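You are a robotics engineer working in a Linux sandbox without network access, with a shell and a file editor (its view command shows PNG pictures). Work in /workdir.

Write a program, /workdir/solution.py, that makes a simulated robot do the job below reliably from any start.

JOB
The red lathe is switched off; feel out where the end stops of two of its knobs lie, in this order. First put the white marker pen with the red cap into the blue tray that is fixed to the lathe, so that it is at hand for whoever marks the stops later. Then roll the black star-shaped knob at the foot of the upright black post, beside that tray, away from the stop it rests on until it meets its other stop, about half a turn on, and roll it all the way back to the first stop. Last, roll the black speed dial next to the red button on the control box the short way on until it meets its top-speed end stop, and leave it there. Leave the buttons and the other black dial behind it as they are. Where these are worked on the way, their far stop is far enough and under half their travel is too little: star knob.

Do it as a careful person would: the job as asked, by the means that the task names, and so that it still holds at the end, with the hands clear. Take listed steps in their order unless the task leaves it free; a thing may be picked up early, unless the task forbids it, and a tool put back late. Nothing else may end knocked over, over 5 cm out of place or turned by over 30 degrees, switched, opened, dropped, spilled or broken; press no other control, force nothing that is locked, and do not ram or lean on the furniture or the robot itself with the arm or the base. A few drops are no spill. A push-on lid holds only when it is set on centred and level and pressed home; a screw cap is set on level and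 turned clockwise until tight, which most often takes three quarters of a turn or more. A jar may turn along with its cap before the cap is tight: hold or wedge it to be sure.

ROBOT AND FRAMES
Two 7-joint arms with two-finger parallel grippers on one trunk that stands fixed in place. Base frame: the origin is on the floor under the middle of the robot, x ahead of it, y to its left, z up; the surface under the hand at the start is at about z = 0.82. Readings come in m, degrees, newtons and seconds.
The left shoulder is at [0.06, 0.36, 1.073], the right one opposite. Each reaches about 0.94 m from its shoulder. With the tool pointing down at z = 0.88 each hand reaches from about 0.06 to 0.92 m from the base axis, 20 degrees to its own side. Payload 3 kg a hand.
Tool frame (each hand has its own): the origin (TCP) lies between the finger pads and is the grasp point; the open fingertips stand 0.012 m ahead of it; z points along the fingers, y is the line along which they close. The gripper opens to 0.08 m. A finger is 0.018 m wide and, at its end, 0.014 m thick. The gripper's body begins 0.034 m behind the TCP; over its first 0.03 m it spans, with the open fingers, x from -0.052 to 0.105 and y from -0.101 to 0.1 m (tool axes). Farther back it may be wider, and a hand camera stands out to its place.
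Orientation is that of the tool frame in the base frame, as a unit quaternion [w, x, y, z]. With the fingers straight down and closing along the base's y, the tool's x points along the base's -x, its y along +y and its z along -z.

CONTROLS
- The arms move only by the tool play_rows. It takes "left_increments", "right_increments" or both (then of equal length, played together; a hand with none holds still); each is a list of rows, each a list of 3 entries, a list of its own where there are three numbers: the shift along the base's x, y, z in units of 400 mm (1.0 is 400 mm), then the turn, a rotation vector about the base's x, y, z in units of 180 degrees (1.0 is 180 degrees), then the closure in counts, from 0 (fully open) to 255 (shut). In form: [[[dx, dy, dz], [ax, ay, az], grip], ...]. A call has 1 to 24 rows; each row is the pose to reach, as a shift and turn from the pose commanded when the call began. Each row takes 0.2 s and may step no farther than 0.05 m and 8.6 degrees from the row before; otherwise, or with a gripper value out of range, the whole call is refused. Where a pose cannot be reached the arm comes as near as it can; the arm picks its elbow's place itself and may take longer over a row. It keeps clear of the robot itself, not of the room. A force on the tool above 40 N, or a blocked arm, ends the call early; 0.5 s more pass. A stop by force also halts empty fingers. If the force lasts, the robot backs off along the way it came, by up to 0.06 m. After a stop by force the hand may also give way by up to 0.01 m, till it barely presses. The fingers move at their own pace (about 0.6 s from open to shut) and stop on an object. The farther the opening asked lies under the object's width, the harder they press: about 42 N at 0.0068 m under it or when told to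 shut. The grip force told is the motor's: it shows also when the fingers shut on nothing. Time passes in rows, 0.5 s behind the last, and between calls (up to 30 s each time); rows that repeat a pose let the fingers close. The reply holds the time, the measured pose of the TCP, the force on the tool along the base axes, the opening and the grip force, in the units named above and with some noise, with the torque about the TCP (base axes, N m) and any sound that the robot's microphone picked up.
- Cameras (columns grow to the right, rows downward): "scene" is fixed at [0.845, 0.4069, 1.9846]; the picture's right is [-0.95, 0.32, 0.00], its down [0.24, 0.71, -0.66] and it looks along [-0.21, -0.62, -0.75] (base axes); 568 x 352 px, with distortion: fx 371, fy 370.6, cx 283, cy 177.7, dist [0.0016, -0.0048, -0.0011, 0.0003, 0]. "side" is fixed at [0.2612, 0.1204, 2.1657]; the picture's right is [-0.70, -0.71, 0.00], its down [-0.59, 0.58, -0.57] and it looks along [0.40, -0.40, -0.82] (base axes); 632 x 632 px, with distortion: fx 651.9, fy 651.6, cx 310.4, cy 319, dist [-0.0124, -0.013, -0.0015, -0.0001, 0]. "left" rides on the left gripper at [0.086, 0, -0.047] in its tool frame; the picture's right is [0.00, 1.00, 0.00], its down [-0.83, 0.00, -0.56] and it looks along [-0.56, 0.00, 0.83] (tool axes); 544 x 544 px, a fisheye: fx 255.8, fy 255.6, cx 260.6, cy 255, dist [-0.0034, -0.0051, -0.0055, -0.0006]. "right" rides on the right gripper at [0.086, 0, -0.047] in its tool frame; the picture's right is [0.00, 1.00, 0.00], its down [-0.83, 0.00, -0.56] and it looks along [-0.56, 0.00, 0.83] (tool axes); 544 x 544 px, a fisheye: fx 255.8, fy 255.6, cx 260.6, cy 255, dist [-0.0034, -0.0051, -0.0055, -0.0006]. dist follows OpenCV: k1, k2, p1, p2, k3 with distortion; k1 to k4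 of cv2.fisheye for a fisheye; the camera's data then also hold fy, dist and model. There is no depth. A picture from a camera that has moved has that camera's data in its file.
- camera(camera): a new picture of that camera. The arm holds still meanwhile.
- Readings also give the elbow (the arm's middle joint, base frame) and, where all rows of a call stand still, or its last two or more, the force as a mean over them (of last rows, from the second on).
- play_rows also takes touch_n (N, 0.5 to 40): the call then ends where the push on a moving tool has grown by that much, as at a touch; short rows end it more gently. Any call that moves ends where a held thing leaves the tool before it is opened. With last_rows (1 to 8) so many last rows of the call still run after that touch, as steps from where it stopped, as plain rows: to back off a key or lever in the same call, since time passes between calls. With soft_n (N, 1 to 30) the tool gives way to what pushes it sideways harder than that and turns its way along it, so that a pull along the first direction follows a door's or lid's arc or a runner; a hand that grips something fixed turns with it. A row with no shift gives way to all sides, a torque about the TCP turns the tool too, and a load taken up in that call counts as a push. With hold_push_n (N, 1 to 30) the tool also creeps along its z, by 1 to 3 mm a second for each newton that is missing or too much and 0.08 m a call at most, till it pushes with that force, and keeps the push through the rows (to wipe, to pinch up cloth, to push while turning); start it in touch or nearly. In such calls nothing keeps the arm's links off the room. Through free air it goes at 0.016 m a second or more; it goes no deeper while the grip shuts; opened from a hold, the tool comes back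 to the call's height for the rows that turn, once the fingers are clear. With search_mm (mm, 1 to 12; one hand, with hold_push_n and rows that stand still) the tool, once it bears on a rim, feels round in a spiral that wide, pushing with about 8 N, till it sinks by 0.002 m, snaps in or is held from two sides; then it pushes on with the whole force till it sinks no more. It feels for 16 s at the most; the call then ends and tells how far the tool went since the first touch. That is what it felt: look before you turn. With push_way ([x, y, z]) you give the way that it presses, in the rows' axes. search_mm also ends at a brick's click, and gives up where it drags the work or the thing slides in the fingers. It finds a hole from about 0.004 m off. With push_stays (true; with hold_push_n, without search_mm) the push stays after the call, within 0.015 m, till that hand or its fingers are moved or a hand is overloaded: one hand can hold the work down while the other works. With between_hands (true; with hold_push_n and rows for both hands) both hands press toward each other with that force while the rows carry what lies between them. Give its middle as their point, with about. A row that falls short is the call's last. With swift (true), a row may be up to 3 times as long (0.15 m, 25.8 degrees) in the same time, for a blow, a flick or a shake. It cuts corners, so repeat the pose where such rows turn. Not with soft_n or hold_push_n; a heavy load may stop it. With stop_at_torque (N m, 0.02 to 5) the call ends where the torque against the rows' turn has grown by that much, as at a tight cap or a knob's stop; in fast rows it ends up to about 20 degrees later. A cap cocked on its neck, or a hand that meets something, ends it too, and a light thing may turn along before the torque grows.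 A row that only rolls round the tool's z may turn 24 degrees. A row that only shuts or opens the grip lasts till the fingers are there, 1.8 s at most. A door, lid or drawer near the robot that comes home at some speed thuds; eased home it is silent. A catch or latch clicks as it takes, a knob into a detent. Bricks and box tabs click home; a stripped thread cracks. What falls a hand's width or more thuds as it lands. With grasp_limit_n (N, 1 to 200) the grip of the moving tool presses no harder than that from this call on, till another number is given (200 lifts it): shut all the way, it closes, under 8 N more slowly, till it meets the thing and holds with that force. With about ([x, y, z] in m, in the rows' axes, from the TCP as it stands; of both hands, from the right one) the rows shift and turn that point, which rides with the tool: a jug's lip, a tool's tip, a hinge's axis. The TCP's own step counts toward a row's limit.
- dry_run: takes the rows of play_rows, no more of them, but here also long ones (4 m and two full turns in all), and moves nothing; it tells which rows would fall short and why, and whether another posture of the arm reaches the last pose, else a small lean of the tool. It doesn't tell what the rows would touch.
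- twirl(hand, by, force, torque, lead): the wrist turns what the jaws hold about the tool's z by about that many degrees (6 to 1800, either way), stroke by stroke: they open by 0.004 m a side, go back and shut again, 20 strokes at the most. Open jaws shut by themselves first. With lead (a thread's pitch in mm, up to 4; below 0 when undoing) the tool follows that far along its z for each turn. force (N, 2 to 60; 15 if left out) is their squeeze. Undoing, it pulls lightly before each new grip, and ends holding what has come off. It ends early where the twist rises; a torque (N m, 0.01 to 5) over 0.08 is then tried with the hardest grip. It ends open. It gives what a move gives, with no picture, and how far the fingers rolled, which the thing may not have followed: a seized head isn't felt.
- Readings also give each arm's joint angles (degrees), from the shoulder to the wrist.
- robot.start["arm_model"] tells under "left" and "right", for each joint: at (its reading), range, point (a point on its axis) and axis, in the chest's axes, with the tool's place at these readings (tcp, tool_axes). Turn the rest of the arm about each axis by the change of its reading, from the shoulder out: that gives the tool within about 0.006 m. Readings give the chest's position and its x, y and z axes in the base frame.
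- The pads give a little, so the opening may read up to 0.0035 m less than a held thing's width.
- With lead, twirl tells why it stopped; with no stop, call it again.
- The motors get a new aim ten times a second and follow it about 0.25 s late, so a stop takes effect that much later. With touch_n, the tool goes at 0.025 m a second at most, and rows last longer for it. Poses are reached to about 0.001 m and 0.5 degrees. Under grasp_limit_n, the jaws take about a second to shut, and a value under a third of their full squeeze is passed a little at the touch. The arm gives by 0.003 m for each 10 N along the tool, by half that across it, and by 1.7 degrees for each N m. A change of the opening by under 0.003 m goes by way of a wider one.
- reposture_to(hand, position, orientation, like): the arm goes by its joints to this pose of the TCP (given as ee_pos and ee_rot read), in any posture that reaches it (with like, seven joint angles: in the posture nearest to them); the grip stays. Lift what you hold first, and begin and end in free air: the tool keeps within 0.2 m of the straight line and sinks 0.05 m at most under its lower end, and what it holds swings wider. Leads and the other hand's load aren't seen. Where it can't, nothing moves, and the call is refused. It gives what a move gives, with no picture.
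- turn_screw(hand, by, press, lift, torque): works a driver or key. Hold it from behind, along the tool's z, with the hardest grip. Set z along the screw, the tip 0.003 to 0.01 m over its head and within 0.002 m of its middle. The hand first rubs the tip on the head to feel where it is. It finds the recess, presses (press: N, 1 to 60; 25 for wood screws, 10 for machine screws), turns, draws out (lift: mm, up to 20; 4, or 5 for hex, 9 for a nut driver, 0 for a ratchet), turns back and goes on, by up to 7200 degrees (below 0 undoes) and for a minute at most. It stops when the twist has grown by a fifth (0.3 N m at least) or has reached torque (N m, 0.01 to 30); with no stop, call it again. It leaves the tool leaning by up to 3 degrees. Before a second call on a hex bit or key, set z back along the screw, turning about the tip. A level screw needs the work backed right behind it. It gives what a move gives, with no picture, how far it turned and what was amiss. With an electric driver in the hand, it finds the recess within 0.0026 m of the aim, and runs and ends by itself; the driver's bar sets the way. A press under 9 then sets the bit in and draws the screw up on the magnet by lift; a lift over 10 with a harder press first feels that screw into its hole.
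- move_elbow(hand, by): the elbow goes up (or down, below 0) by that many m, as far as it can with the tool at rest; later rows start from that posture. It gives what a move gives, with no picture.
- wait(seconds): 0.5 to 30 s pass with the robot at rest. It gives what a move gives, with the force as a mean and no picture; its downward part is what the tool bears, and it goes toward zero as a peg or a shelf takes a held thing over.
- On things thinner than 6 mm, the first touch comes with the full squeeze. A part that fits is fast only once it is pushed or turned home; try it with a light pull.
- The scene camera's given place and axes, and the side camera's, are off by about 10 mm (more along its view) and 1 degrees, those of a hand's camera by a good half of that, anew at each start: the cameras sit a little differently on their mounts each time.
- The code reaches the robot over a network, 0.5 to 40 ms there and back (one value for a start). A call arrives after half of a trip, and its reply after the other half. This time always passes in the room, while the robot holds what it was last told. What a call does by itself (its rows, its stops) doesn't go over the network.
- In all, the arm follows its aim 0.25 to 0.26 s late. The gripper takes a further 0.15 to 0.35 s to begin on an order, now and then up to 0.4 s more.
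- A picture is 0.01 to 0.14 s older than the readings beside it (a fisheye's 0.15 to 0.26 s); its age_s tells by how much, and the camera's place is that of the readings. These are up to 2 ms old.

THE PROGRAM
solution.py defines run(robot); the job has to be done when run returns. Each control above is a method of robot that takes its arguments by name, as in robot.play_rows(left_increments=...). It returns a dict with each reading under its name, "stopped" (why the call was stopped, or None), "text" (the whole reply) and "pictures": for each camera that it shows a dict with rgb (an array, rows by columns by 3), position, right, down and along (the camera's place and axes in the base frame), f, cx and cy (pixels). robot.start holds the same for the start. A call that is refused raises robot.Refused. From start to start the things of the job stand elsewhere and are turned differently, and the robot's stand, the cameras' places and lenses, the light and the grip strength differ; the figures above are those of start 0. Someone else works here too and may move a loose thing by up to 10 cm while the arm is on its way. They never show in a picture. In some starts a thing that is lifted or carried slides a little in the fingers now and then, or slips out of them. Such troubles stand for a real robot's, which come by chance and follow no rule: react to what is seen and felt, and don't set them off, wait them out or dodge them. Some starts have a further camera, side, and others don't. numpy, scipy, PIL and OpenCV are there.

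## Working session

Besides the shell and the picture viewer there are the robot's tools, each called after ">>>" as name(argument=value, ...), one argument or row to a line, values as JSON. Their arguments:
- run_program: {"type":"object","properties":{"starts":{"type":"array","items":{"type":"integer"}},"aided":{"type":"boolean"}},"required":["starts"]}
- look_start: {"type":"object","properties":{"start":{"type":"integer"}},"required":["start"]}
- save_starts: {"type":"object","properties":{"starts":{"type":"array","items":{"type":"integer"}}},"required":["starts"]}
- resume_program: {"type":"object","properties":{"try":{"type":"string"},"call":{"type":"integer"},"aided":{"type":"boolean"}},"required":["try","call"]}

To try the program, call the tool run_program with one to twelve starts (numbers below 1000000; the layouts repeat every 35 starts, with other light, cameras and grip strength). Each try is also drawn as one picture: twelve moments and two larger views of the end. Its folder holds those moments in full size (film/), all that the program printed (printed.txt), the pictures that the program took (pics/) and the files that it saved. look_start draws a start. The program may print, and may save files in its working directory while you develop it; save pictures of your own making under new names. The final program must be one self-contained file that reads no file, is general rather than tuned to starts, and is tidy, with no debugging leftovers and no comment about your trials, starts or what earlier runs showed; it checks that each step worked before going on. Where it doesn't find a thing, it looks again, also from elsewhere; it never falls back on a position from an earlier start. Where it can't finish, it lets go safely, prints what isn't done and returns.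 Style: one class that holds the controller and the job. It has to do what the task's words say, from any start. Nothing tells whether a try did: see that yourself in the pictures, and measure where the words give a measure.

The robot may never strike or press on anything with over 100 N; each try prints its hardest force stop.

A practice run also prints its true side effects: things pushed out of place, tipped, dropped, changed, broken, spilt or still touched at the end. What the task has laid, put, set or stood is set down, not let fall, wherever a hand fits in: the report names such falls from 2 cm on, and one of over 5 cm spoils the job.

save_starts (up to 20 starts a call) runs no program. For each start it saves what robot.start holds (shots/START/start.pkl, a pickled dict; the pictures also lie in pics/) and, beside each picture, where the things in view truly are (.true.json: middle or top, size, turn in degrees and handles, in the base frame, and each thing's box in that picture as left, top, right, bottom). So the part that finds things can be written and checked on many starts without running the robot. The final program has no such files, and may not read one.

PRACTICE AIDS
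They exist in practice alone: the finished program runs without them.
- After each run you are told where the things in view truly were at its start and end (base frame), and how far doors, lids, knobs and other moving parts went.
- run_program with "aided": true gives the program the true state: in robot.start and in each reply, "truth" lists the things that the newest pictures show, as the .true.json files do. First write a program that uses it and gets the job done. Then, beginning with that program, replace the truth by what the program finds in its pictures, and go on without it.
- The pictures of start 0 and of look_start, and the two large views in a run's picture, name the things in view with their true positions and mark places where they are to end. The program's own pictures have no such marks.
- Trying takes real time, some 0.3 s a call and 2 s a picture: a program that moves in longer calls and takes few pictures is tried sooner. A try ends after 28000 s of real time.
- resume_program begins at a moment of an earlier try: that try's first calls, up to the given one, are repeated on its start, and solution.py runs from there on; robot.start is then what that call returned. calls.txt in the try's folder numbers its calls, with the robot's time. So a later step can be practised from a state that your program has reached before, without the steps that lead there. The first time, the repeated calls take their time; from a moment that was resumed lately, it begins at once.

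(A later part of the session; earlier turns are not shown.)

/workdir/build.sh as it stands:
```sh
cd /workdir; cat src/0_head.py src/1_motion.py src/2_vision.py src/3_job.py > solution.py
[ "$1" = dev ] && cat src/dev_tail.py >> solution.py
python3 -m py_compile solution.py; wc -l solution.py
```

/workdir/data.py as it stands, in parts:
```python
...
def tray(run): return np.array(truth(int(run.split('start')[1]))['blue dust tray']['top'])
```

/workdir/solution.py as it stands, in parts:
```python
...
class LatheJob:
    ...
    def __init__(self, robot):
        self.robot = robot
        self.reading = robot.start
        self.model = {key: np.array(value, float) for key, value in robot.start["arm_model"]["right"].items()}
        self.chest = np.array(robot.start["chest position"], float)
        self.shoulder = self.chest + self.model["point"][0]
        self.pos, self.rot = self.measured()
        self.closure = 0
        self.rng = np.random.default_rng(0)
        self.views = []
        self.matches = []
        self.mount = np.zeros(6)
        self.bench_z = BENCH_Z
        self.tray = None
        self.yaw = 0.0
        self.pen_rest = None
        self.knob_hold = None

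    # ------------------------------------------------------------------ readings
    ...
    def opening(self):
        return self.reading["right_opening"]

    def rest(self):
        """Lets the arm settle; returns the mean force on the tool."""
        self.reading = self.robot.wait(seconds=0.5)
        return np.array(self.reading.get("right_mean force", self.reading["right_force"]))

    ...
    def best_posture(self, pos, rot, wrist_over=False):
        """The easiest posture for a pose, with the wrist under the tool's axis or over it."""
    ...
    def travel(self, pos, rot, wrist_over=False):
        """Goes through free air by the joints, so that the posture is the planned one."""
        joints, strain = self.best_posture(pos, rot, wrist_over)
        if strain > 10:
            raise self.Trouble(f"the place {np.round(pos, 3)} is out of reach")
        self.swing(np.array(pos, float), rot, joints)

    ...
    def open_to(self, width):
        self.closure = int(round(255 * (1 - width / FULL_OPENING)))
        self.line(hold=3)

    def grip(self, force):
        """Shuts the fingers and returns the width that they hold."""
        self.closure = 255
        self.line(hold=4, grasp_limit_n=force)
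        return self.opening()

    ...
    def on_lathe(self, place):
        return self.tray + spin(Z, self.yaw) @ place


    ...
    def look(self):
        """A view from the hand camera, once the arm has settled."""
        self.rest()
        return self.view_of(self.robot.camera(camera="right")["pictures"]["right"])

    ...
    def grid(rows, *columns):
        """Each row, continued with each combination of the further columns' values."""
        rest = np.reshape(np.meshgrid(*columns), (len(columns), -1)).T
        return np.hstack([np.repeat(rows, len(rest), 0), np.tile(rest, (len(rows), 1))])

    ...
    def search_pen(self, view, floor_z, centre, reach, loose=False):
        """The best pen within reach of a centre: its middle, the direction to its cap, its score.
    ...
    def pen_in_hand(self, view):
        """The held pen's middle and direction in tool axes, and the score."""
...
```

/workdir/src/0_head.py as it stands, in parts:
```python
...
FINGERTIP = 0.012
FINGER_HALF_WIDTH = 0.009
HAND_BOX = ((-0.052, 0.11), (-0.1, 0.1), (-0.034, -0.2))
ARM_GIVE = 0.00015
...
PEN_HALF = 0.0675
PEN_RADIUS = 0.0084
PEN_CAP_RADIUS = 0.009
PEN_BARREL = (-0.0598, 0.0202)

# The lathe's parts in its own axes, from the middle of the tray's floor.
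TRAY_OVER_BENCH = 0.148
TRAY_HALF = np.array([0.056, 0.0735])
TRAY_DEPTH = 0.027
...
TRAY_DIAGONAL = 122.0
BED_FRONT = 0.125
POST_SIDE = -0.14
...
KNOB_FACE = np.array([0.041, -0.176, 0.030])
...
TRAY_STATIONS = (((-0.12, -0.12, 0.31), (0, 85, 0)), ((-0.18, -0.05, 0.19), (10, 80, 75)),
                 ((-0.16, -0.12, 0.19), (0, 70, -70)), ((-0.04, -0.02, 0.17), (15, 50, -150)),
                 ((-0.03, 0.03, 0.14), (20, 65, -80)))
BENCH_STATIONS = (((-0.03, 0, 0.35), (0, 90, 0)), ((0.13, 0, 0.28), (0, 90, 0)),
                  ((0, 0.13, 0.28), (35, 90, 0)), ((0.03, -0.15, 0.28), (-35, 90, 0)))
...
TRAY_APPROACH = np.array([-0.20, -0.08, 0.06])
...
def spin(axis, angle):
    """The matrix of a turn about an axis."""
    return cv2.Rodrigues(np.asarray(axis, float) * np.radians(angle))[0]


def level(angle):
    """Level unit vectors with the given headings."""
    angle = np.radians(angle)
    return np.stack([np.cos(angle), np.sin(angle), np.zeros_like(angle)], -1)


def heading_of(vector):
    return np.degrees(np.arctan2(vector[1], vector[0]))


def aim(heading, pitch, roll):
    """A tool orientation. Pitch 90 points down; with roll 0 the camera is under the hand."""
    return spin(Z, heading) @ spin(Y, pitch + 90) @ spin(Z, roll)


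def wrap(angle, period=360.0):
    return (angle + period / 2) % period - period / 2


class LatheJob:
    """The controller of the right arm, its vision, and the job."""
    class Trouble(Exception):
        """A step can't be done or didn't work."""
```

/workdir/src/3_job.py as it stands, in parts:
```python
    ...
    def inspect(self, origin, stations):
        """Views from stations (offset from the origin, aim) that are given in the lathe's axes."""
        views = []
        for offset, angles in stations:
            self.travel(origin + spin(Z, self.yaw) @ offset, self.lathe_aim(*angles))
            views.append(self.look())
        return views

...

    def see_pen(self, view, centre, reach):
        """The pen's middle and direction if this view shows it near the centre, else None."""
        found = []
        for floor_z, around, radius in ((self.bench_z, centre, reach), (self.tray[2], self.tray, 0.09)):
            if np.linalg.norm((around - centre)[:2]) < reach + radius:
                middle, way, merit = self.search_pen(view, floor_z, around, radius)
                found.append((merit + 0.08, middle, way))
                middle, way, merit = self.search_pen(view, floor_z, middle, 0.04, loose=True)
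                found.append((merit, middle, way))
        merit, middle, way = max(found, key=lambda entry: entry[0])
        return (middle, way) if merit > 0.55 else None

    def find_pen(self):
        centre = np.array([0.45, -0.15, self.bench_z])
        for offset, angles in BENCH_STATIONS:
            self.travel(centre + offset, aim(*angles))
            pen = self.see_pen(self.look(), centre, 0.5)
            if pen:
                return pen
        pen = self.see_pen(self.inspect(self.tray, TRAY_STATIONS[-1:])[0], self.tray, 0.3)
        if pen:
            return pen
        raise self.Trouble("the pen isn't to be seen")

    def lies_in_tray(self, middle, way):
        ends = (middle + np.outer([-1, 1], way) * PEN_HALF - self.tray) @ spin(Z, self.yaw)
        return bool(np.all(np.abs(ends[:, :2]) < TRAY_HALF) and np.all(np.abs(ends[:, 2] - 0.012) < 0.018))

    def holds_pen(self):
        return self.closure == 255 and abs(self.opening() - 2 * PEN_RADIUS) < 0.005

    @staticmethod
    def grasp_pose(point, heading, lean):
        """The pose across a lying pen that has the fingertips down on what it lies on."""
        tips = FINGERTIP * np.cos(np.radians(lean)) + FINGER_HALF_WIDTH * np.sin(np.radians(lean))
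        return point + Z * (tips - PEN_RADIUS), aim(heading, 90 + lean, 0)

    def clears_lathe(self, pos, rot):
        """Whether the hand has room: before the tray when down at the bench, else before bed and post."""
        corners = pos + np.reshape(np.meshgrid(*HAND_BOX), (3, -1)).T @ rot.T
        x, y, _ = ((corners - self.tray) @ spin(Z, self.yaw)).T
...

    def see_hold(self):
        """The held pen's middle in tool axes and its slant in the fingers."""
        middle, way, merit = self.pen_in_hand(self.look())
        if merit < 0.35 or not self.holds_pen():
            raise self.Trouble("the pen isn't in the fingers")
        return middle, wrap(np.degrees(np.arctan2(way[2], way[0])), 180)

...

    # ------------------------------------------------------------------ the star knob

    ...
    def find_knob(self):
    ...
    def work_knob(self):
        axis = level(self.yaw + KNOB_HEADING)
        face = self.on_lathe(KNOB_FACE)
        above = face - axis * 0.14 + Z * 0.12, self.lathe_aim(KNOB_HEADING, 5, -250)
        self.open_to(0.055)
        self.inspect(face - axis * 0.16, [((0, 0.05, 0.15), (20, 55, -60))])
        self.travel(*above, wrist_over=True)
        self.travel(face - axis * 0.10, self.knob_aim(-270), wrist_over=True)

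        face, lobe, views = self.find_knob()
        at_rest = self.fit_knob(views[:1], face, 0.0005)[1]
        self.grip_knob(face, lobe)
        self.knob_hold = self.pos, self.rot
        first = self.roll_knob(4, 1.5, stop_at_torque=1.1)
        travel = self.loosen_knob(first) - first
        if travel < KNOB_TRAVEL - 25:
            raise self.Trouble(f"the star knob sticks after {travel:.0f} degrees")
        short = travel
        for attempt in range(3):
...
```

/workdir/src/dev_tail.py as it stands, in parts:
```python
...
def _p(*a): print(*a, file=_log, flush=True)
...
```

```bash
cd /workdir; python3 - <<'EOF'
p='src/3_job.py'; s=open(p).read()
a=s.index('    def see_pen'); b=s.index('    # ------------------------------------------------------------------ the star knob')
new='''    def see_pen(self, view, centre, reach):
        """The pen's middle and direction if this view shows it near the centre, else None."""
        found = []
        for floor_z, around, radius in ((self.bench_z, centre, reach), (self.tray[2], self.tray, 0.09),
                                        (self.tray[2] + TRAY_DEPTH, self.tray, 0.09)):
            if np.linalg.norm((around - centre)[:2]) < reach + radius:
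                middle, way, merit = self.search_pen(view, floor_z, around, radius)
                found.append((merit + 0.08, middle, way))
                middle, way, merit = self.search_pen(view, floor_z, middle, 0.04, loose=True)
                found.append((merit, middle, way))
        merit, middle, way = max(found, key=lambda entry: entry[0])
        return (middle, way) if merit > 0.55 else None

    def find_pen(self):
        centre = np.array([0.45, -0.15, self.bench_z])
        for offset, angles in BENCH_STATIONS:
            self.travel(centre + offset, aim(*angles))
            pen = self.see_pen(self.look(), centre, 0.5)
            if pen:
                return pen
        pen = self.see_pen(self.inspect(self.tray, TRAY_STATIONS[-1:])[0], self.tray, 0.3)
        if pen:
            return pen
        raise self.Trouble("the pen isn't to be seen")

    def lies_in_tray(self, middle, way):
        ends = (middle + np.outer([-1, 1], way) * PEN_HALF - self.tray) @ spin(Z, self.yaw)
        return bool(np.all(np.abs(ends[:, :2]) < TRAY_HALF) and np.all(np.abs(ends[:, 2] - 0.012) < 0.018))

    def holds_pen(self):
        return self.closure == 255 and abs(self.opening() - 2 * PEN_RADIUS) < 0.005

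    @staticmethod
    def grasp_poses(point, heading, lean):
        """For a grasp across a lying pen: where to look from, where the fingertips are just down, and the aim."""
        tips = FINGERTIP * np.cos(np.radians(lean)) + FINGER_HALF_WIDTH * np.sin(np.radians(lean))
        return (point + Z * 0.10 + level(heading) * 0.04, point + Z * (tips + 0.0005 - PEN_RADIUS),
                aim(heading, 90 + lean, 0))

    def clears_lathe(self, pos, rot):
        """Whether the hand has room: before the tray when down at the bench, else before bed and post."""
        corners = pos + np.reshape(np.meshgrid(*HAND_BOX), (3, -1)).T @ rot.T
        x, y, _ = ((corners - self.tray) @ spin(Z, self.yaw)).T
        if pos[2] < self.tray[2] - 0.02:
            return x.max() < -TRAY_HALF[0] - 0.01
        return x.max() < BED_FRONT and y.min() > POST_SIDE

    def choose_grasp(self, point, way):
        """The easiest heading and lean of the hand that keep it off the lathe, or None."""
        options = []
        for lean, heading in self.grid(np.array([[0], [10], [20]]), heading_of(way) + np.array([0, 180])):
            above, down, rot = self.grasp_poses(point, heading, lean)
            if self.clears_lathe(down, rot) and (not options or min(options)[0] > 0.1 * lean):
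                strain = max(self.best_posture(pos, rot)[1] for pos in (above, down))
                options.append((strain + 0.1 * lean, heading, lean))
        return min(options)[1:] if options else None

    def reach_pen(self, middle, way, along):
        """Comes down round the pen, looking again on the way; returns whether the fingers got there."""
        for _ in range(4):
            grasp = self.choose_grasp(middle + way * along, way)
            if grasp is None:
                return False
            heading, lean = grasp
            self.pen_rest = self.pen_rest or (middle, heading)
            self.travel(*self.grasp_poses(middle + way * along, heading, lean)[::2])
            self.open_to(0.03)
            for tolerance, clearance in ((0.03, 0.035), (0.01, 0.004)):
                pen = self.see_pen(self.look(), middle, 0.15)
                if pen is None:
                    return False
                moved, turned = np.linalg.norm(pen[0] - middle), wrap(heading_of(pen[1]) - heading, 180)
                (middle, way), heading = pen, heading + turned
                if max(moved, np.radians(abs(turned)) * PEN_HALF) > tolerance:
                    self.line(np.append(self.pos[:2], middle[2] + 0.10))
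                    break
                _, pos, rot = self.grasp_poses(middle + way * along, heading, lean)
                if not self.line(pos + Z * clearance, rot, step=0.004, touch_n=4):
                    return False
            else:
                if not self.line(pos, step=0.001, touch_n=3):
                    self.line(self.pos + Z * 0.001)
                self.pen_hold = (middle - self.pos) @ rot, lean
                return True
        return False

    def pick_pen(self, middle, way, along):
        """Grips the pen this far from its middle and lifts it; returns whether it is then held."""
        start_z = self.pos[2]
        if self.reach_pen(middle, way, along):
            self.grip(30)
            if not self.holds_pen():
                self.open_to(0.035)
        self.line(np.append(self.pos[:2], max(self.pos[2], middle[2] + 0.065)))
        return self.holds_pen()

    def check_hold(self, deepest=np.inf):
        """Sees how the pen sits: its middle in tool axes and its slant in the fingers.

        Returns whether it is about square and centred, and no nearer to the fingertips than given.
        """
        middle, way, merit = self.pen_in_hand(self.look())
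        if not self.holds_pen():
            raise self.Trouble("the pen has left the fingers")
        if merit > 0.35:
            self.pen_hold = middle, wrap(np.degrees(np.arctan2(way[2], way[0])), 180)
        middle, slant = self.pen_hold
        along, _, depth = middle @ spin(Y, -slant)
        return -12 < slant < 27 and abs(along) < 0.028 and depth < deepest

    def pose_to_lay(self, place, heading, tilt):
        """The pose that has the held pen level at a place, with the hand tilted about the pen."""
        middle, slant = self.pen_hold
        rot = spin(level(heading), tilt) @ aim(heading, 90 + np.clip(slant, -10, 25), 0)
        return place - rot @ middle, rot

    def lay_pen(self, pos, rot):
        """Lowers the pen until it rests, lets go and lifts the hand."""
        self.line(np.append(pos[:2], max(self.pos[2], pos[2] + 0.03)), rot)
        self.line(pos + Z * 0.03)
        self.line(pos - Z * 0.004, step=0.003, touch_n=3)
        if self.pos[2] > pos[2] + 0.006:
            self.grip(4)
            self.line(pos, step=0.003, touch_n=5)
        self.open_to(0.028)
        self.line(self.pos + Z * 0.09)

    def carry_pen(self, deepest):
        """Takes the held pen low over the rim and lays it across the tray, or back if it sits badly."""
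        target = self.tray + Z * PEN_CAP_RADIUS, self.yaw + TRAY_DIAGONAL + 180, 12
        if self.check_hold(deepest):
            pos, rot = self.pose_to_lay(*target)
            self.travel(self.on_lathe(TRAY_APPROACH), rot)
            self.line(pos + Z * 0.043, step=0.03)
            if self.check_hold():
                self.lay_pen(*self.pose_to_lay(*target))
                return
        self.put_pen_back()

    def put_pen_back(self):
        """Lays the held pen down where it was first seen."""
        place, heading = self.pen_rest
        if np.linalg.norm(self.pos - self.tray) < 0.15:
            self.line(self.on_lathe(TRAY_APPROACH))
        pos, rot = self.pose_to_lay(place, heading, 0)
        self.travel(pos + Z * 0.07, rot)
        self.check_hold()
        self.lay_pen(*self.pose_to_lay(place, heading, 0))

    def stow_pen(self):
        pen, misses = self.find_pen(), 0
        for attempt in range(10):
            if self.pick_pen(*pen, PEN_GRASPS[misses % len(PEN_GRASPS)]):
                misses = 0
                try:
                    self.carry_pen(FINGERTIP - 0.003 if attempt < 2 else np.inf)
                except self.Trouble:
                    self.rest()
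                    if self.holds_pen():
                        raise
                    self.line(self.pos + Z * 0.04)
            else:
                misses += 1
            self.open_to(0.055)
            pen = self.see_pen(self.look(), self.pos, 0.15) or self.find_pen()
            if self.lies_in_tray(*pen):
                print("The pen lies in the tray.")
                return
        raise self.Trouble("the pen couldn't be picked up and kept hold of")

'''
new=new.replace("        start_z = self.pos[2]\n","")
s=s[:a]+new+s[b:]
s=s.replace("        self.open_to(0.055)\n        self.inspect(face - axis * 0.16","        self.inspect(face - axis * 0.16")
s=s.replace("        face, lobe, views = self.find_knob()\n","        self.open_to(0.055)\n        face, lobe, views = self.find_knob()\n")
open(p,'w').write(s)
p='src/0_head.py'; s=open(p).read()
s=s.replace("PEN_BARREL = (-0.0598, 0.0202)\n","PEN_BARREL = (-0.0598, 0.0202)\nPEN_GRASPS = (0, 0, 0.022, -0.022, 0.05, -0.05)\n")
s=s.replace("        self.pen_rest = None\n","        self.pen_rest = None\n        self.pen_hold = None\n")
open(p,'w').write(s)
p='src/dev_tail.py'; s=open(p).read()
s=s.replace("see_hold","check_hold")
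open(p,'w').write(s)
EOF
cat > src/fault.py <<'EOF'

LatheJob.work_knob = lambda s: None
LatheJob.work_dial = lambda s: None
_carry, _line = LatheJob.carry_pen, LatheJob.line
_st = dict(n=-1)
def _drop(s):
    _p('  ### DROP at', s.pos); s.open_to(0.03); s.closure = 255; _line(s, hold=4)
def carry(s, d):
    _st['n'] += 1
    _p('  ### attempt', _st['n'])
    return _carry(s, d)
def line(s, pos=None, rot=None, step=0.02, *a, **k):
    if step == 0.03 and _st['n'] == 0:
        share = SHARES[int(abs(s.pen_rest[0][0]) * 1e6) % len(SHARES)]
        _line(s, s.pos + (pos - s.pos) * share); _p('  ### share', share); _drop(s)
    return _line(s, pos, rot, step, *a, **k)
LatheJob.carry_pen, LatheJob.line = carry, line
SHARES = (-0.3, -0.15, 0, 0.1, 0.75, 0.8, 0.9)
EOF
sh build.sh dev; cat src/fault.py >> solution.py; python3 -m py_compile solution.py; grep -n "open_to(0.055)" solution.py
```

```text
977 solution.py
720:            self.open_to(0.055)
835:        self.open_to(0.055)
847:            self.open_to(0.055)
```

>>> run_program(
  starts=[30,31,32,34,1,12],
  aided=true,
)

```text
start 30: the program ran to its end; ended at 163 s after 96 calls; force stops 0; side effects: none; picture: runs/025_start30/film.png
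truly, at the start (base frame, m): marker pen middle [0.362, -0.022, 0.829], turned 86.0 degrees; blue dust tray top [0.798, -0.05, 0.968], turned -90.0 degrees; star knob middle [0.846, -0.222, 0.998], turned to 180.0 degrees (shut 0.0, open 180.0); speed dial middle [0.923, -0.397, 1.216], turned to 235.0 degrees (shut 0.0, open 270.0)
truly, at the end (base frame, m): marker pen middle [0.804, -0.045, 0.978], turned 122.0 degrees; blue dust tray top [0.798, -0.05, 0.968], turned -90.0 degrees; star knob middle [0.846, -0.222, 0.998], turned to 180.0 degrees (shut 0.0, open 180.0); speed dial middle [0.923, -0.397, 1.216], turned to 235.0 degrees (shut 0.0, open 270.0); blue resin handle middle [0.95, -0.067, 1.105], turned 90.0 degrees; first chuck jaw middle [0.914, -0.153, 1.101], slid to 0.008 (shut 0.0, open 0.014); accessory post middle [0.884, -0.2, 1.047], slid to -0.0 (shut 0.0, open 0.035); second chuck jaw middle [0.954, -0.153, 1.069], slid to 0.008 (shut 0.0, open 0.014); chuck screw middle [0.916, -0.187, 1.132], turned to 853.3 degrees (shut 0.0, open 1440.0); fourth chuck jaw middle [0.946, -0.153, 1.141], slid to 0.008 (shut 0.0, open 0.014); thin drill bit middle [0.943, -0.082, 0.948], turned -97.0 degrees; taped drill bit middle [0.956, -0.073, 0.95], turned -96.0 degrees; tool rest banjo middle [0.943, -0.167, 0.973], slid to -0.0 (shut -0.05, open 0.012); third chuck jaw middle [0.986, -0.153, 1.109], slid to 0.008 (shut 0.0, open 0.014); corkscrew blue shaving middle [0.975, -0.103, 0.949], turned -90.0 degrees; looped blue shaving middle [0.974, 0.0, 0.947], turned -90.0 degrees
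truly, parts that move: star knob turns from 0 (shut) to 180 (open) degrees: 180 at the start, 180 to 180 on the way, 180 at the end; speed dial turns from 0 (shut) to 270 (open) degrees: 235 at the start, 235 to 235 on the way, 235 at the end; chuck screw turns from 0 (shut) to 1440 (open) degrees: 853.3 at the start, 853.3 to 853.3 on the way, 853.3 at the end; green start button slides from 0 (shut) to 4 (open) mm: -0 at the start, -0 to -0 on the way, -0 at the end; first chuck jaw slides from 0 (shut) to 14 (open) mm: 8 at the start, 8 to 8 on the way, 8 at the end; fourth chuck jaw slides from 0 (shut) to 14 (open) mm: 8 at the start, 8 to 8 on the way, 8 at the end; red stop button slides from 0 (shut) to 4 (open) mm: -0 at the start, -0 to -0 on the way, -0 at the end; accessory post slides from 0 (shut) to 35 (open) mm: -0 at the start, -0 to -0 on the way, -0 at the end
The pen lies in the tray.
The job is done.

start 31: the program ran to its end; ended at 123 s after 73 calls; force stops 0; side effects: none; picture: runs/025_start31/film.png
truly, at the start (base frame, m): marker pen middle [0.287, -0.142, 0.829], turned -88.0 degrees; blue dust tray top [0.798, -0.05, 0.968], turned -90.0 degrees; star knob middle [0.846, -0.222, 0.998], turned to 180.0 degrees (shut 0.0, open 180.0); speed dial middle [0.923, -0.397, 1.216], turned to 235.0 degrees (shut 0.0, open 270.0)
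truly, at the end (base frame, m): marker pen middle [0.801, -0.049, 0.979], turned 121.0 degrees; blue dust tray top [0.798, -0.05, 0.968], turned -90.0 degrees; star knob middle [0.846, -0.222, 0.998], turned to 180.0 degrees (shut 0.0, open 180.0); speed dial middle [0.923, -0.397, 1.216], turned to 235.0 degrees (shut 0.0, open 270.0); blue resin handle middle [0.95, -0.067, 1.105], turned 90.0 degrees; first chuck jaw middle [0.914, -0.154, 1.101], slid to 0.008 (shut 0.0, open 0.014); accessory post middle [0.884, -0.2, 1.047], slid to -0.0 (shut 0.0, open 0.035); second chuck jaw middle [0.954, -0.154, 1.069], slid to 0.008 (shut 0.0, open 0.014); chuck screw middle [0.916, -0.187, 1.132], turned to 853.3 degrees (shut 0.0, open 1440.0); fourth chuck jaw middle [0.946, -0.154, 1.141], slid to 0.008 (shut 0.0, open 0.014); thin drill bit middle [0.943, -0.083, 0.948], turned -97.0 degrees; taped drill bit middle [0.956, -0.074, 0.95], turned -96.0 degrees; tool rest banjo middle [0.943, -0.167, 0.973], slid to -0.0 (shut -0.05, open 0.012); third chuck jaw middle [0.986, -0.154, 1.109], slid to 0.008 (shut 0.0, open 0.014); corkscrew blue shaving middle [0.975, -0.103, 0.949], turned -90.0 degrees; looped blue shaving middle [0.974, -0.001, 0.947], turned -90.0 degrees
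truly, parts that move: star knob turns from 0 (shut) to 180 (open) degrees: 180 at the start, 180 to 180 on the way, 180 at the end; speed dial turns from 0 (shut) to 270 (open) degrees: 235 at the start, 235 to 235 on the way, 235 at the end; chuck screw turns from 0 (shut) to 1440 (open) degrees: 853.3 at the start, 853.3 to 853.3 on the way, 853.3 at the end; green start button slides from 0 (shut) to 4 (open) mm: -0 at the start, -0 to -0 on the way, -0 at the end; first chuck jaw slides from 0 (shut) to 14 (open) mm: 8 at the start, 8 to 8 on the way, 8 at the end; fourth chuck jaw slides from 0 (shut) to 14 (open) mm: 8 at the start, 8 to 8 on the way, 8 at the end; red stop button slides from 0 (shut) to 4 (open) mm: -0 at the start, -0 to -0 on the way, -0 at the end; accessory post slides from 0 (shut) to 35 (open) mm: -0 at the start, -0 to -0 on the way, -0 at the end
The pen lies in the tray.
The job is done.

start 32: the program ran to its end; ended at 161 s after 113 calls; force stops 0; side effects: none; picture: runs/025_start32/film.png
truly, at the start (base frame, m): marker pen middle [0.392, -0.332, 0.829], turned 149.0 degrees; blue dust tray top [0.798, -0.05, 0.968], turned -90.0 degrees; star knob middle [0.846, -0.222, 0.998], turned to 180.0 degrees (shut 0.0, open 180.0); speed dial middle [0.923, -0.397, 1.216], turned to 235.0 degrees (shut 0.0, open 270.0)
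truly, at the end (base frame, m): marker pen middle [0.683, -0.184, 0.852], turned 68.0 degrees; blue dust tray top [0.798, -0.05, 0.968], turned -90.0 degrees; star knob middle [0.846, -0.222, 0.998], turned to 180.0 degrees (shut 0.0, open 180.0); speed dial middle [0.923, -0.397, 1.216], turned to 235.0 degrees (shut 0.0, open 270.0); hand brush middle [0.546, -0.195, 0.838], turned -90.0 degrees
truly, parts that move: star knob turns from 0 (shut) to 180 (open) degrees: 180 at the start, 180 to 180 on the way, 180 at the end; speed dial turns from 0 (shut) to 270 (open) degrees: 235 at the start, 235 to 235 on the way, 235 at the end; chuck screw turns from 0 (shut) to 1440 (open) degrees: 853.3 at the start, 853.3 to 853.3 on the way, 853.3 at the end; green start button slides from 0 (shut) to 4 (open) mm: -0 at the start, -0 to -0 on the way, -0 at the end; first chuck jaw slides from 0 (shut) to 14 (open) mm: 8 at the start, 8 to 8 on the way, 8 at the end; fourth chuck jaw slides from 0 (shut) to 14 (open) mm: 8 at the start, 8 to 8 on the way, 8 at the end; red stop button slides from 0 (shut) to 4 (open) mm: -0 at the start, -0 to -0 on the way, -0 at the end; accessory post slides from 0 (shut) to 35 (open) mm: -0 at the start, -0 to -0 on the way, -0 at the end
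Not done: the pen into the tray, the star knob there and back, the speed dial to its stop (the pen couldn't be picked up and kept hold of).

start 34: the program ran to its end; ended at 73 s after 45 calls; force stops 0; side effects: none; picture: runs/025_start34/film.png
truly, at the start (base frame, m): marker pen middle [0.454, -0.068, 0.829], turned -67.0 degrees; blue dust tray top [0.798, -0.05, 0.968], turned -90.0 degrees; star knob middle [0.846, -0.222, 0.998], turned to 180.0 degrees (shut 0.0, open 180.0); speed dial middle [0.923, -0.397, 1.216], turned to 235.0 degrees (shut 0.0, open 270.0)
truly, at the end (base frame, m): marker pen middle [0.787, -0.049, 0.979], turned -66.0 degrees; blue dust tray top [0.798, -0.05, 0.968], turned -90.0 degrees; star knob middle [0.846, -0.222, 0.998], turned to 180.0 degrees (shut 0.0, open 180.0); speed dial middle [0.923, -0.397, 1.216], turned to 235.0 degrees (shut 0.0, open 270.0); first chuck jaw middle [0.914, -0.153, 1.101], slid to 0.008 (shut 0.0, open 0.014); blue resin handle middle [0.95, -0.067, 1.105], turned 90.0 degrees; accessory post middle [0.884, -0.2, 1.047], slid to -0.0 (shut 0.0, open 0.035); second chuck jaw middle [0.954, -0.153, 1.069], slid to 0.008 (shut 0.0, open 0.014); thin drill bit middle [0.943, -0.082, 0.948], turned -97.0 degrees; chuck screw middle [0.916, -0.187, 1.132], turned to 853.3 degrees (shut 0.0, open 1440.0); fourth chuck jaw middle [0.946, -0.153, 1.141], slid to 0.008 (shut 0.0, open 0.014); taped drill bit middle [0.956, -0.073, 0.95], turned -96.0 degrees; tool rest banjo middle [0.943, -0.167, 0.973], slid to -0.0 (shut -0.05, open 0.012); third chuck jaw middle [0.986, -0.153, 1.109], slid to 0.008 (shut 0.0, open 0.014); corkscrew blue shaving middle [0.975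, -0.103, 0.949], turned -90.0 degrees; looped blue shaving middle [0.974, 0.0, 0.947], turned -90.0 degrees
truly, parts that move: star knob turns from 0 (shut) to 180 (open) degrees: 180 at the start, 180 to 180 on the way, 180 at the end; speed dial turns from 0 (shut) to 270 (open) degrees: 235 at the start, 235 to 235 on the way, 235 at the end; chuck screw turns from 0 (shut) to 1440 (open) degrees: 853.3 at the start, 853.3 to 853.3 on the way, 853.3 at the end; green start button slides from 0 (shut) to 4 (open) mm: -0 at the start, -0 to -0 on the way, -0 at the end; first chuck jaw slides from 0 (shut) to 14 (open) mm: 8 at the start, 8 to 8 on the way, 8 at the end; fourth chuck jaw slides from 0 (shut) to 14 (open) mm: 8 at the start, 8 to 8 on the way, 8 at the end; accessory post slides from 0 (shut) to 35 (open) mm: -0 at the start, -0 to -0 on the way, -0 at the end; red stop button slides from 0 (shut) to 4 (open) mm: -0 at the start, -0 to -0 on the way, -0 at the end
The pen lies in the tray.
The job is done.

start 1: the program ran to its end; ended at 123 s after 73 calls; force stops 0; side effects: none; picture: runs/025_start1/film.png
truly, at the start (base frame, m): marker pen middle [0.316, -0.119, 0.829], turned -30.0 degrees; blue dust tray top [0.798, 0.0, 0.968], turned -90.0 degrees; star knob middle [0.846, -0.172, 0.998], turned to 180.0 degrees (shut 0.0, open 180.0); speed dial middle [0.923, -0.347, 1.216], turned to 235.0 degrees (shut 0.0, open 270.0)
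truly, at the end (base frame, m): marker pen middle [0.797, 0.001, 0.978], turned 122.0 degrees; blue dust tray top [0.798, 0.0, 0.968], turned -90.0 degrees; star knob middle [0.846, -0.172, 0.998], turned to 180.0 degrees (shut 0.0, open 180.0); speed dial middle [0.923, -0.347, 1.216], turned to 235.0 degrees (shut 0.0, open 270.0); blue resin handle middle [0.95, -0.017, 1.105], turned 90.0 degrees; first chuck jaw middle [0.914, -0.103, 1.101], slid to 0.008 (shut 0.0, open 0.014); accessory post middle [0.884, -0.15, 1.047], slid to -0.0 (shut 0.0, open 0.035); second chuck jaw middle [0.954, -0.103, 1.069], slid to 0.008 (shut 0.0, open 0.014); chuck screw middle [0.916, -0.137, 1.132], turned to 853.3 degrees (shut 0.0, open 1440.0); fourth chuck jaw middle [0.946, -0.103, 1.141], slid to 0.008 (shut 0.0, open 0.014); thin drill bit middle [0.943, -0.032, 0.948], turned -97.0 degrees; taped drill bit middle [0.956, -0.023, 0.95], turned -96.0 degrees; tool rest banjo middle [0.943, -0.117, 0.973], slid to -0.0 (shut -0.05, open 0.012); third chuck jaw middle [0.986, -0.103, 1.109], slid to 0.008 (shut 0.0, open 0.014); corkscrew blue shaving middle [0.975, -0.053, 0.949], turned -90.0 degrees; looped blue shaving middle [0.974, 0.05, 0.947], turned -90.0 degrees
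truly, parts that move: star knob turns from 0 (shut) to 180 (open) degrees: 180 at the start, 180 to 180 on the way, 180 at the end; speed dial turns from 0 (shut) to 270 (open) degrees: 235 at the start, 235 to 235 on the way, 235 at the end; chuck screw turns from 0 (shut) to 1440 (open) degrees: 853.3 at the start, 853.3 to 853.3 on the way, 853.3 at the end; green start button slides from 0 (shut) to 4 (open) mm: -0 at the start, -0 to -0 on the way, -0 at the end; first chuck jaw slides from 0 (shut) to 14 (open) mm: 8 at the start, 8 to 8 on the way, 8 at the end; fourth chuck jaw slides from 0 (shut) to 14 (open) mm: 8 at the start, 8 to 8 on the way, 8 at the end; accessory post slides from 0 (shut) to 35 (open) mm: -0 at the start, -0 to -0 on the way, -0 at the end; red stop button slides from 0 (shut) to 4 (open) mm: -0 at the start, -0 to -0 on the way, -0 at the end
The pen lies in the tray.
The job is done.

start 12: the program ran to its end; ended at 123 s after 74 calls; force stops 0; side effects: none; picture: runs/025_start12/film.png
truly, at the start (base frame, m): marker pen middle [0.369, -0.318, 0.829], turned 132.0 degrees; blue dust tray top [0.798, -0.15, 0.968], turned -90.0 degrees; star knob middle [0.846, -0.322, 0.998], turned to 180.0 degrees (shut 0.0, open 180.0); speed dial middle [0.923, -0.497, 1.216], turned to 235.0 degrees (shut 0.0, open 270.0)
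truly, at the end (base frame, m): marker pen middle [0.798, -0.152, 0.979], turned 121.0 degrees; blue dust tray top [0.798, -0.15, 0.968], turned -90.0 degrees; star knob middle [0.846, -0.322, 0.998], turned to 180.0 degrees (shut 0.0, open 180.0); speed dial middle [0.923, -0.497, 1.216], turned to 235.0 degrees (shut 0.0, open 270.0); first chuck jaw middle [0.914, -0.254, 1.101], slid to 0.008 (shut 0.0, open 0.014); blue resin handle middle [0.95, -0.167, 1.105], turned 90.0 degrees; accessory post middle [0.884, -0.3, 1.047], slid to -0.0 (shut 0.0, open 0.035); second chuck jaw middle [0.954, -0.254, 1.069], slid to 0.008 (shut 0.0, open 0.014); fourth chuck jaw middle [0.946, -0.254, 1.141], slid to 0.008 (shut 0.0, open 0.014); thin drill bit middle [0.943, -0.183, 0.948], turned -97.0 degrees; taped drill bit middle [0.956, -0.174, 0.95], turned -96.0 degrees; tool rest banjo middle [0.943, -0.267, 0.973], slid to 0.0 (shut -0.05, open 0.012); third chuck jaw middle [0.986, -0.254, 1.109], slid to 0.008 (shut 0.0, open 0.014); corkscrew blue shaving middle [0.975, -0.203, 0.949], turned -90.0 degrees; looped blue shaving middle [0.974, -0.101, 0.947], turned -90.0 degrees; big tangled blue shaving middle [0.988, -0.162, 0.949], turned -90.0 degrees
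truly, parts that move: star knob turns from 0 (shut) to 180 (open) degrees: 180 at the start, 180 to 180 on the way, 180 at the end; speed dial turns from 0 (shut) to 270 (open) degrees: 235 at the start, 235 to 235 on the way, 235 at the end; green start button slides from 0 (shut) to 4 (open) mm: -0 at the start, -0 to -0 on the way, -0 at the end; first chuck jaw slides from 0 (shut) to 14 (open) mm: 8 at the start, 8 to 8 on the way, 8 at the end; fourth chuck jaw slides from 0 (shut) to 14 (open) mm: 8 at the start, 8 to 8 on the way, 8 at the end; red stop button slides from 0 (shut) to 4 (open) mm: -0 at the start, -0 to -0 on the way, -0 at the end; accessory post slides from 0 (shut) to 35 (open) mm: -0 at the start, -0 to -0 on the way, -0 at the end; four-jaw chuck turns from 0 (shut) to 360 (open) degrees: -0 at the start, -0 to -0 on the way, -0 at the end
The pen lies in the tray.
The job is done.
```

```bash
cd /workdir; for s in 30 31 32 34 1 12; do echo == $s; awk '/attempt 0/{f=1} f' runs/025_start$s/log.txt | grep -E "DROP|camera \['look', 'stow|see_pen|STOP|choose|check_hold R|pick_pen|lies_in" | grep -v "camera \['look', 'reach" | cut -c1-150 | head -22; done
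```

```text
== 30
  ### DROP at [ 0.7471 -0.071   1.0243]
  # check_hold RAISED Trouble('the pen has left the fingers')
45 camera ['look', 'stow_pen'] ([0.78, -0.021, 0.99], -48.0, [0.965, 1.016])
  # see_pen (array([ 0.7816, -0.0202,  0.9898]), array([ 0.6573, -0.7272, -0.1978]))
  # lies_in_tray False
  # choose_grasp (np.float64(132.1092327152656), np.float64(20.0))
  # see_pen (array([ 0.7803, -0.0196,  0.9907]), array([ 0.6548, -0.7378, -0.164 ]))
  # see_pen (array([ 0.7826, -0.0229,  0.9935]), array([ 0.6617, -0.7496, -0.0151]))
  # pick_pen True
65 play ['line', 'line'] 115.9 [0.3603, -0.024, 0.8416] F [-0.2, -0.4, 0.0] M [0.01, 0.01, -0.03] 0.0158 28.9 ey -0.1382 [180.0, 235.0] STOP stopped i
70 camera ['look', 'stow_pen'] ([0.36, -0.022, 0.829], -94.0, [0.817, 0.84])
  # see_pen (array([ 0.3611, -0.0218,  0.8283]), array([-0.0733, -0.9973,  0.    ]))
  # lies_in_tray False
  # choose_grasp (np.float64(85.79461133341992), np.float64(0.0))
  # see_pen (array([ 0.3608, -0.0217,  0.8283]), array([-0.0721, -0.9974,  0.    ]))
  # see_pen (array([ 0.361 , -0.0207,  0.8283]), array([-0.0723, -0.9974,  0.    ]))
79 play ['line', 'line'] 139.0 [0.3611, -0.0212, 0.8323] F [0.5, 0.6, 0.8] M [0.02, 0.0, -0.02] 0.0296 0.1 ey -0.1853 [180.0, 235.0] STOP stopped in r
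  # pick_pen True
91 play ['line', 'line'] 156.9 [0.7963, -0.0516, 0.9859] F [-0.7, 0.2, -0.4] M [-0.01, 0.02, 0.01] 0.0157 29.4 ey -0.1721 [180.0, 235.0] STOP stopped 
96 camera ['look', 'stow_pen'] ([0.804, -0.045, 0.978], 122.0, [0.963, 0.993])
  # see_pen (array([ 0.8036, -0.0456,  0.9793]), array([-0.5215,  0.853 , -0.0224]))
  # lies_in_tray True
== 31
  ### DROP at [ 0.5363 -0.1536  1.031 ]
  # check_hold RAISED Trouble('the pen has left the fingers')
45 camera ['look', 'stow_pen'] ([0.434, -0.108, 0.828], 114.0, [0.814, 0.842])
  # see_pen None
  # see_pen (array([ 0.4355, -0.1074,  0.83  ]), array([-0.4075,  0.9132,  0.    ]))
  # lies_in_tray False
  # choose_grasp (np.float64(294.04630772099483), np.float64(0.0))
  # see_pen (array([ 0.4354, -0.1078,  0.83  ]), array([-0.399 ,  0.9169,  0.    ]))
  # see_pen (array([ 0.4358, -0.1083,  0.83  ]), array([-0.3968,  0.9179,  0.    ]))
  # pick_pen True
68 play ['line', 'line'] 117.2 [0.7962, -0.0521, 0.9858] F [0.7, 0.4, 0.3] M [0.02, 0.02, 0.0] 0.0159 27.5 ey -0.1744 [180.0, 235.0] STOP stopped in r
73 camera ['look', 'stow_pen'] ([0.801, -0.049, 0.979], 121.0, [0.969, 0.989])
  # see_pen (array([ 0.8024, -0.0482,  0.9818]), array([-0.5242,  0.8515, -0.0136]))
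  # lies_in_tray True
== 32
  ### DROP at [ 0.7571 -0.0691  1.0273]
  # check_hold RAISED Trouble('the pen has left the fingers')
45 camera ['look', 'stow_pen'] ([0.683, -0.184, 0.852], 68.0, [0.839, 0.865])
  # see_pen None
  # see_pen (array([ 0.682 , -0.1839,  0.8559]), array([0.3506, 0.9364, 0.0186]))
  # lies_in_tray False
  # choose_grasp None
  # pick_pen False
52 camera ['look', 'stow_pen'] ([0.683, -0.184, 0.852], 68.0, [0.839, 0.865])
  # see_pen None
  # see_pen (array([ 0.681 , -0.1839,  0.8568]), array([0.3623, 0.932 , 0.0078]))
  # lies_in_tray False
  # choose_grasp None
  # pick_pen False
59 camera ['look', 'stow_pen'] ([0.683, -0.184, 0.852], 68.0, [0.839, 0.865])
  # see_pen None
  # see_pen (array([ 0.6798, -0.1839,  0.8582]), array([ 0.3695,  0.9292, -0.0034]))
  # lies_in_tray False
  # choose_grasp None
  # pick_pen False
66 camera ['look', 'stow_pen'] ([0.683, -0.184, 0.852], 68.0, [0.839, 0.865])
  # see_pen None
== 34
  ### DROP at [ 0.7767 -0.0598  1.0263]
  # check_hold RAISED Trouble('the pen has left the fingers')
45 camera ['look', 'stow_pen'] ([0.787, -0.049, 0.979], -66.0, [0.965, 0.992])
  # see_pen (array([ 0.7883, -0.0493,  0.9779]), array([ 0.4134, -0.9105,  0.    ]))
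  # lies_in_tray True
== 1
  ### DROP at [ 0.5676 -0.0935  1.0291]
  # check_hold RAISED Trouble('the pen has left the fingers')
45 camera ['look', 'stow_pen'] ([0.574, -0.081, 0.828], -86.0, [0.816, 0.841])
  # see_pen None
  # see_pen (array([ 0.5734, -0.0806,  0.829 ]), array([ 0.0659, -0.9978,  0.    ]))
  # lies_in_tray False
  # choose_grasp (np.float64(93.77878658643799), np.float64(0.0))
  # see_pen (array([ 0.5726, -0.0806,  0.829 ]), array([ 0.0669, -0.9978,  0.    ]))
  # see_pen (array([ 0.5728, -0.0805,  0.829 ]), array([ 0.0706, -0.9975,  0.    ]))
  # pick_pen True
68 play ['line', 'line'] 117.0 [0.7961, -0.0006, 0.9857] F [-0.2, 0.6, -0.1] M [-0.01, 0.02, -0.02] 0.0156 26.7 ey -0.1705 [180.0, 235.0] STOP stopped
73 camera ['look', 'stow_pen'] ([0.797, 0.001, 0.978], 122.0, [0.966, 0.991])
  # see_pen (array([0.7982, 0.0006, 0.98  ]), array([-0.5359,  0.8439, -0.0249]))
  # lies_in_tray True
== 12
  ### DROP at [ 0.5375 -0.2548  1.0297]
  # check_hold RAISED Trouble('the pen has left the fingers')
46 camera ['look', 'stow_pen'] ([0.441, -0.278, 0.829], 106.0, [0.819, 0.838])
  # see_pen None
  # see_pen (array([ 0.4429, -0.2786,  0.8295]), array([-0.2874,  0.9578,  0.    ]))
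  # lies_in_tray False
  # choose_grasp (np.float64(286.69987746839314), np.float64(0.0))
  # see_pen (array([ 0.4424, -0.2784,  0.8295]), array([-0.2875,  0.9578,  0.    ]))
  # see_pen (array([ 0.4427, -0.2789,  0.8295]), array([-0.2904,  0.9569,  0.    ]))
  # pick_pen True
69 play ['line', 'line'] 117.1 [0.7974, -0.1529, 0.9858] F [0.3, 0.8, 0.0] M [-0.02, 0.01, 0.0] 0.0156 24.0 ey -0.1754 [180.0, 235.0] STOP stopped in 
74 camera ['look', 'stow_pen'] ([0.798, -0.152, 0.979], 121.0, [0.969, 0.989])
  # see_pen (array([ 0.7986, -0.151 ,  0.9813]), array([-0.5212,  0.8532, -0.02  ]))
  # lies_in_tray True
```

```bash
cd /workdir; python3 - <<'EOF'
p='src/3_job.py'; s=open(p).read()
a=s.index('    def clears_lathe'); b=s.index('    def choose_grasp')
s=s[:a]+'''    def clears_lathe(self, places, rot):
        """Whether the hand's body has room at these places: beside the tray, or over it before bed and post."""
        body = np.reshape(np.meshgrid(*np.linspace(*HAND_BOX, 9).T), (3, -1)).T @ rot.T
        x, y, z = ((np.concatenate([body + place for place in places]) - self.tray) @ spin(Z, self.yaw)).T
        if z.min() > 0:
            return x.max() < BED_FRONT and y.min() > POST_SIDE
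        at_tray = (x > -TRAY_HALF[0] - 0.01) & (np.abs(y) < TRAY_HALF[1] + 0.01)
        return x.max() < KNOB_FACE[0] - 0.02 and not at_tray.any()

'''+s[b:]
s=s.replace("self.clears_lathe(down, rot)","self.clears_lathe((above, down), rot)")
s=s.replace('''        self.line(pos - Z * 0.004, step=0.003, touch_n=3)
        if self.pos[2] > pos[2] + 0.006:
            self.grip(4)
            self.line(pos, step=0.003, touch_n=5)''','''        self.line(pos - Z * 0.004, step=0.002, touch_n=3)
        if self.pos[2] > pos[2] + 0.009:
            self.grip(4)
            self.line(pos, step=0.002, touch_n=5)''')
open(p,'w').write(s)
p='src/0_head.py'; s=open(p).read()
s=s.replace("HAND_BOX = ((-0.052, 0.11), (-0.1, 0.1), (-0.034, -0.2))","HAND_BOX = ((-0.052, -0.1, -0.2), (0.11, 0.1, -0.034))")
open(p,'w').write(s)
EOF
sh build.sh dev; cat src/fault.py >> solution.py; echo "SHARES=(0.5,0.6,0.7,0.72,0.78,0.3)" >> solution.py; python3 -m py_compile solution.py
```

```text
978 solution.py
```

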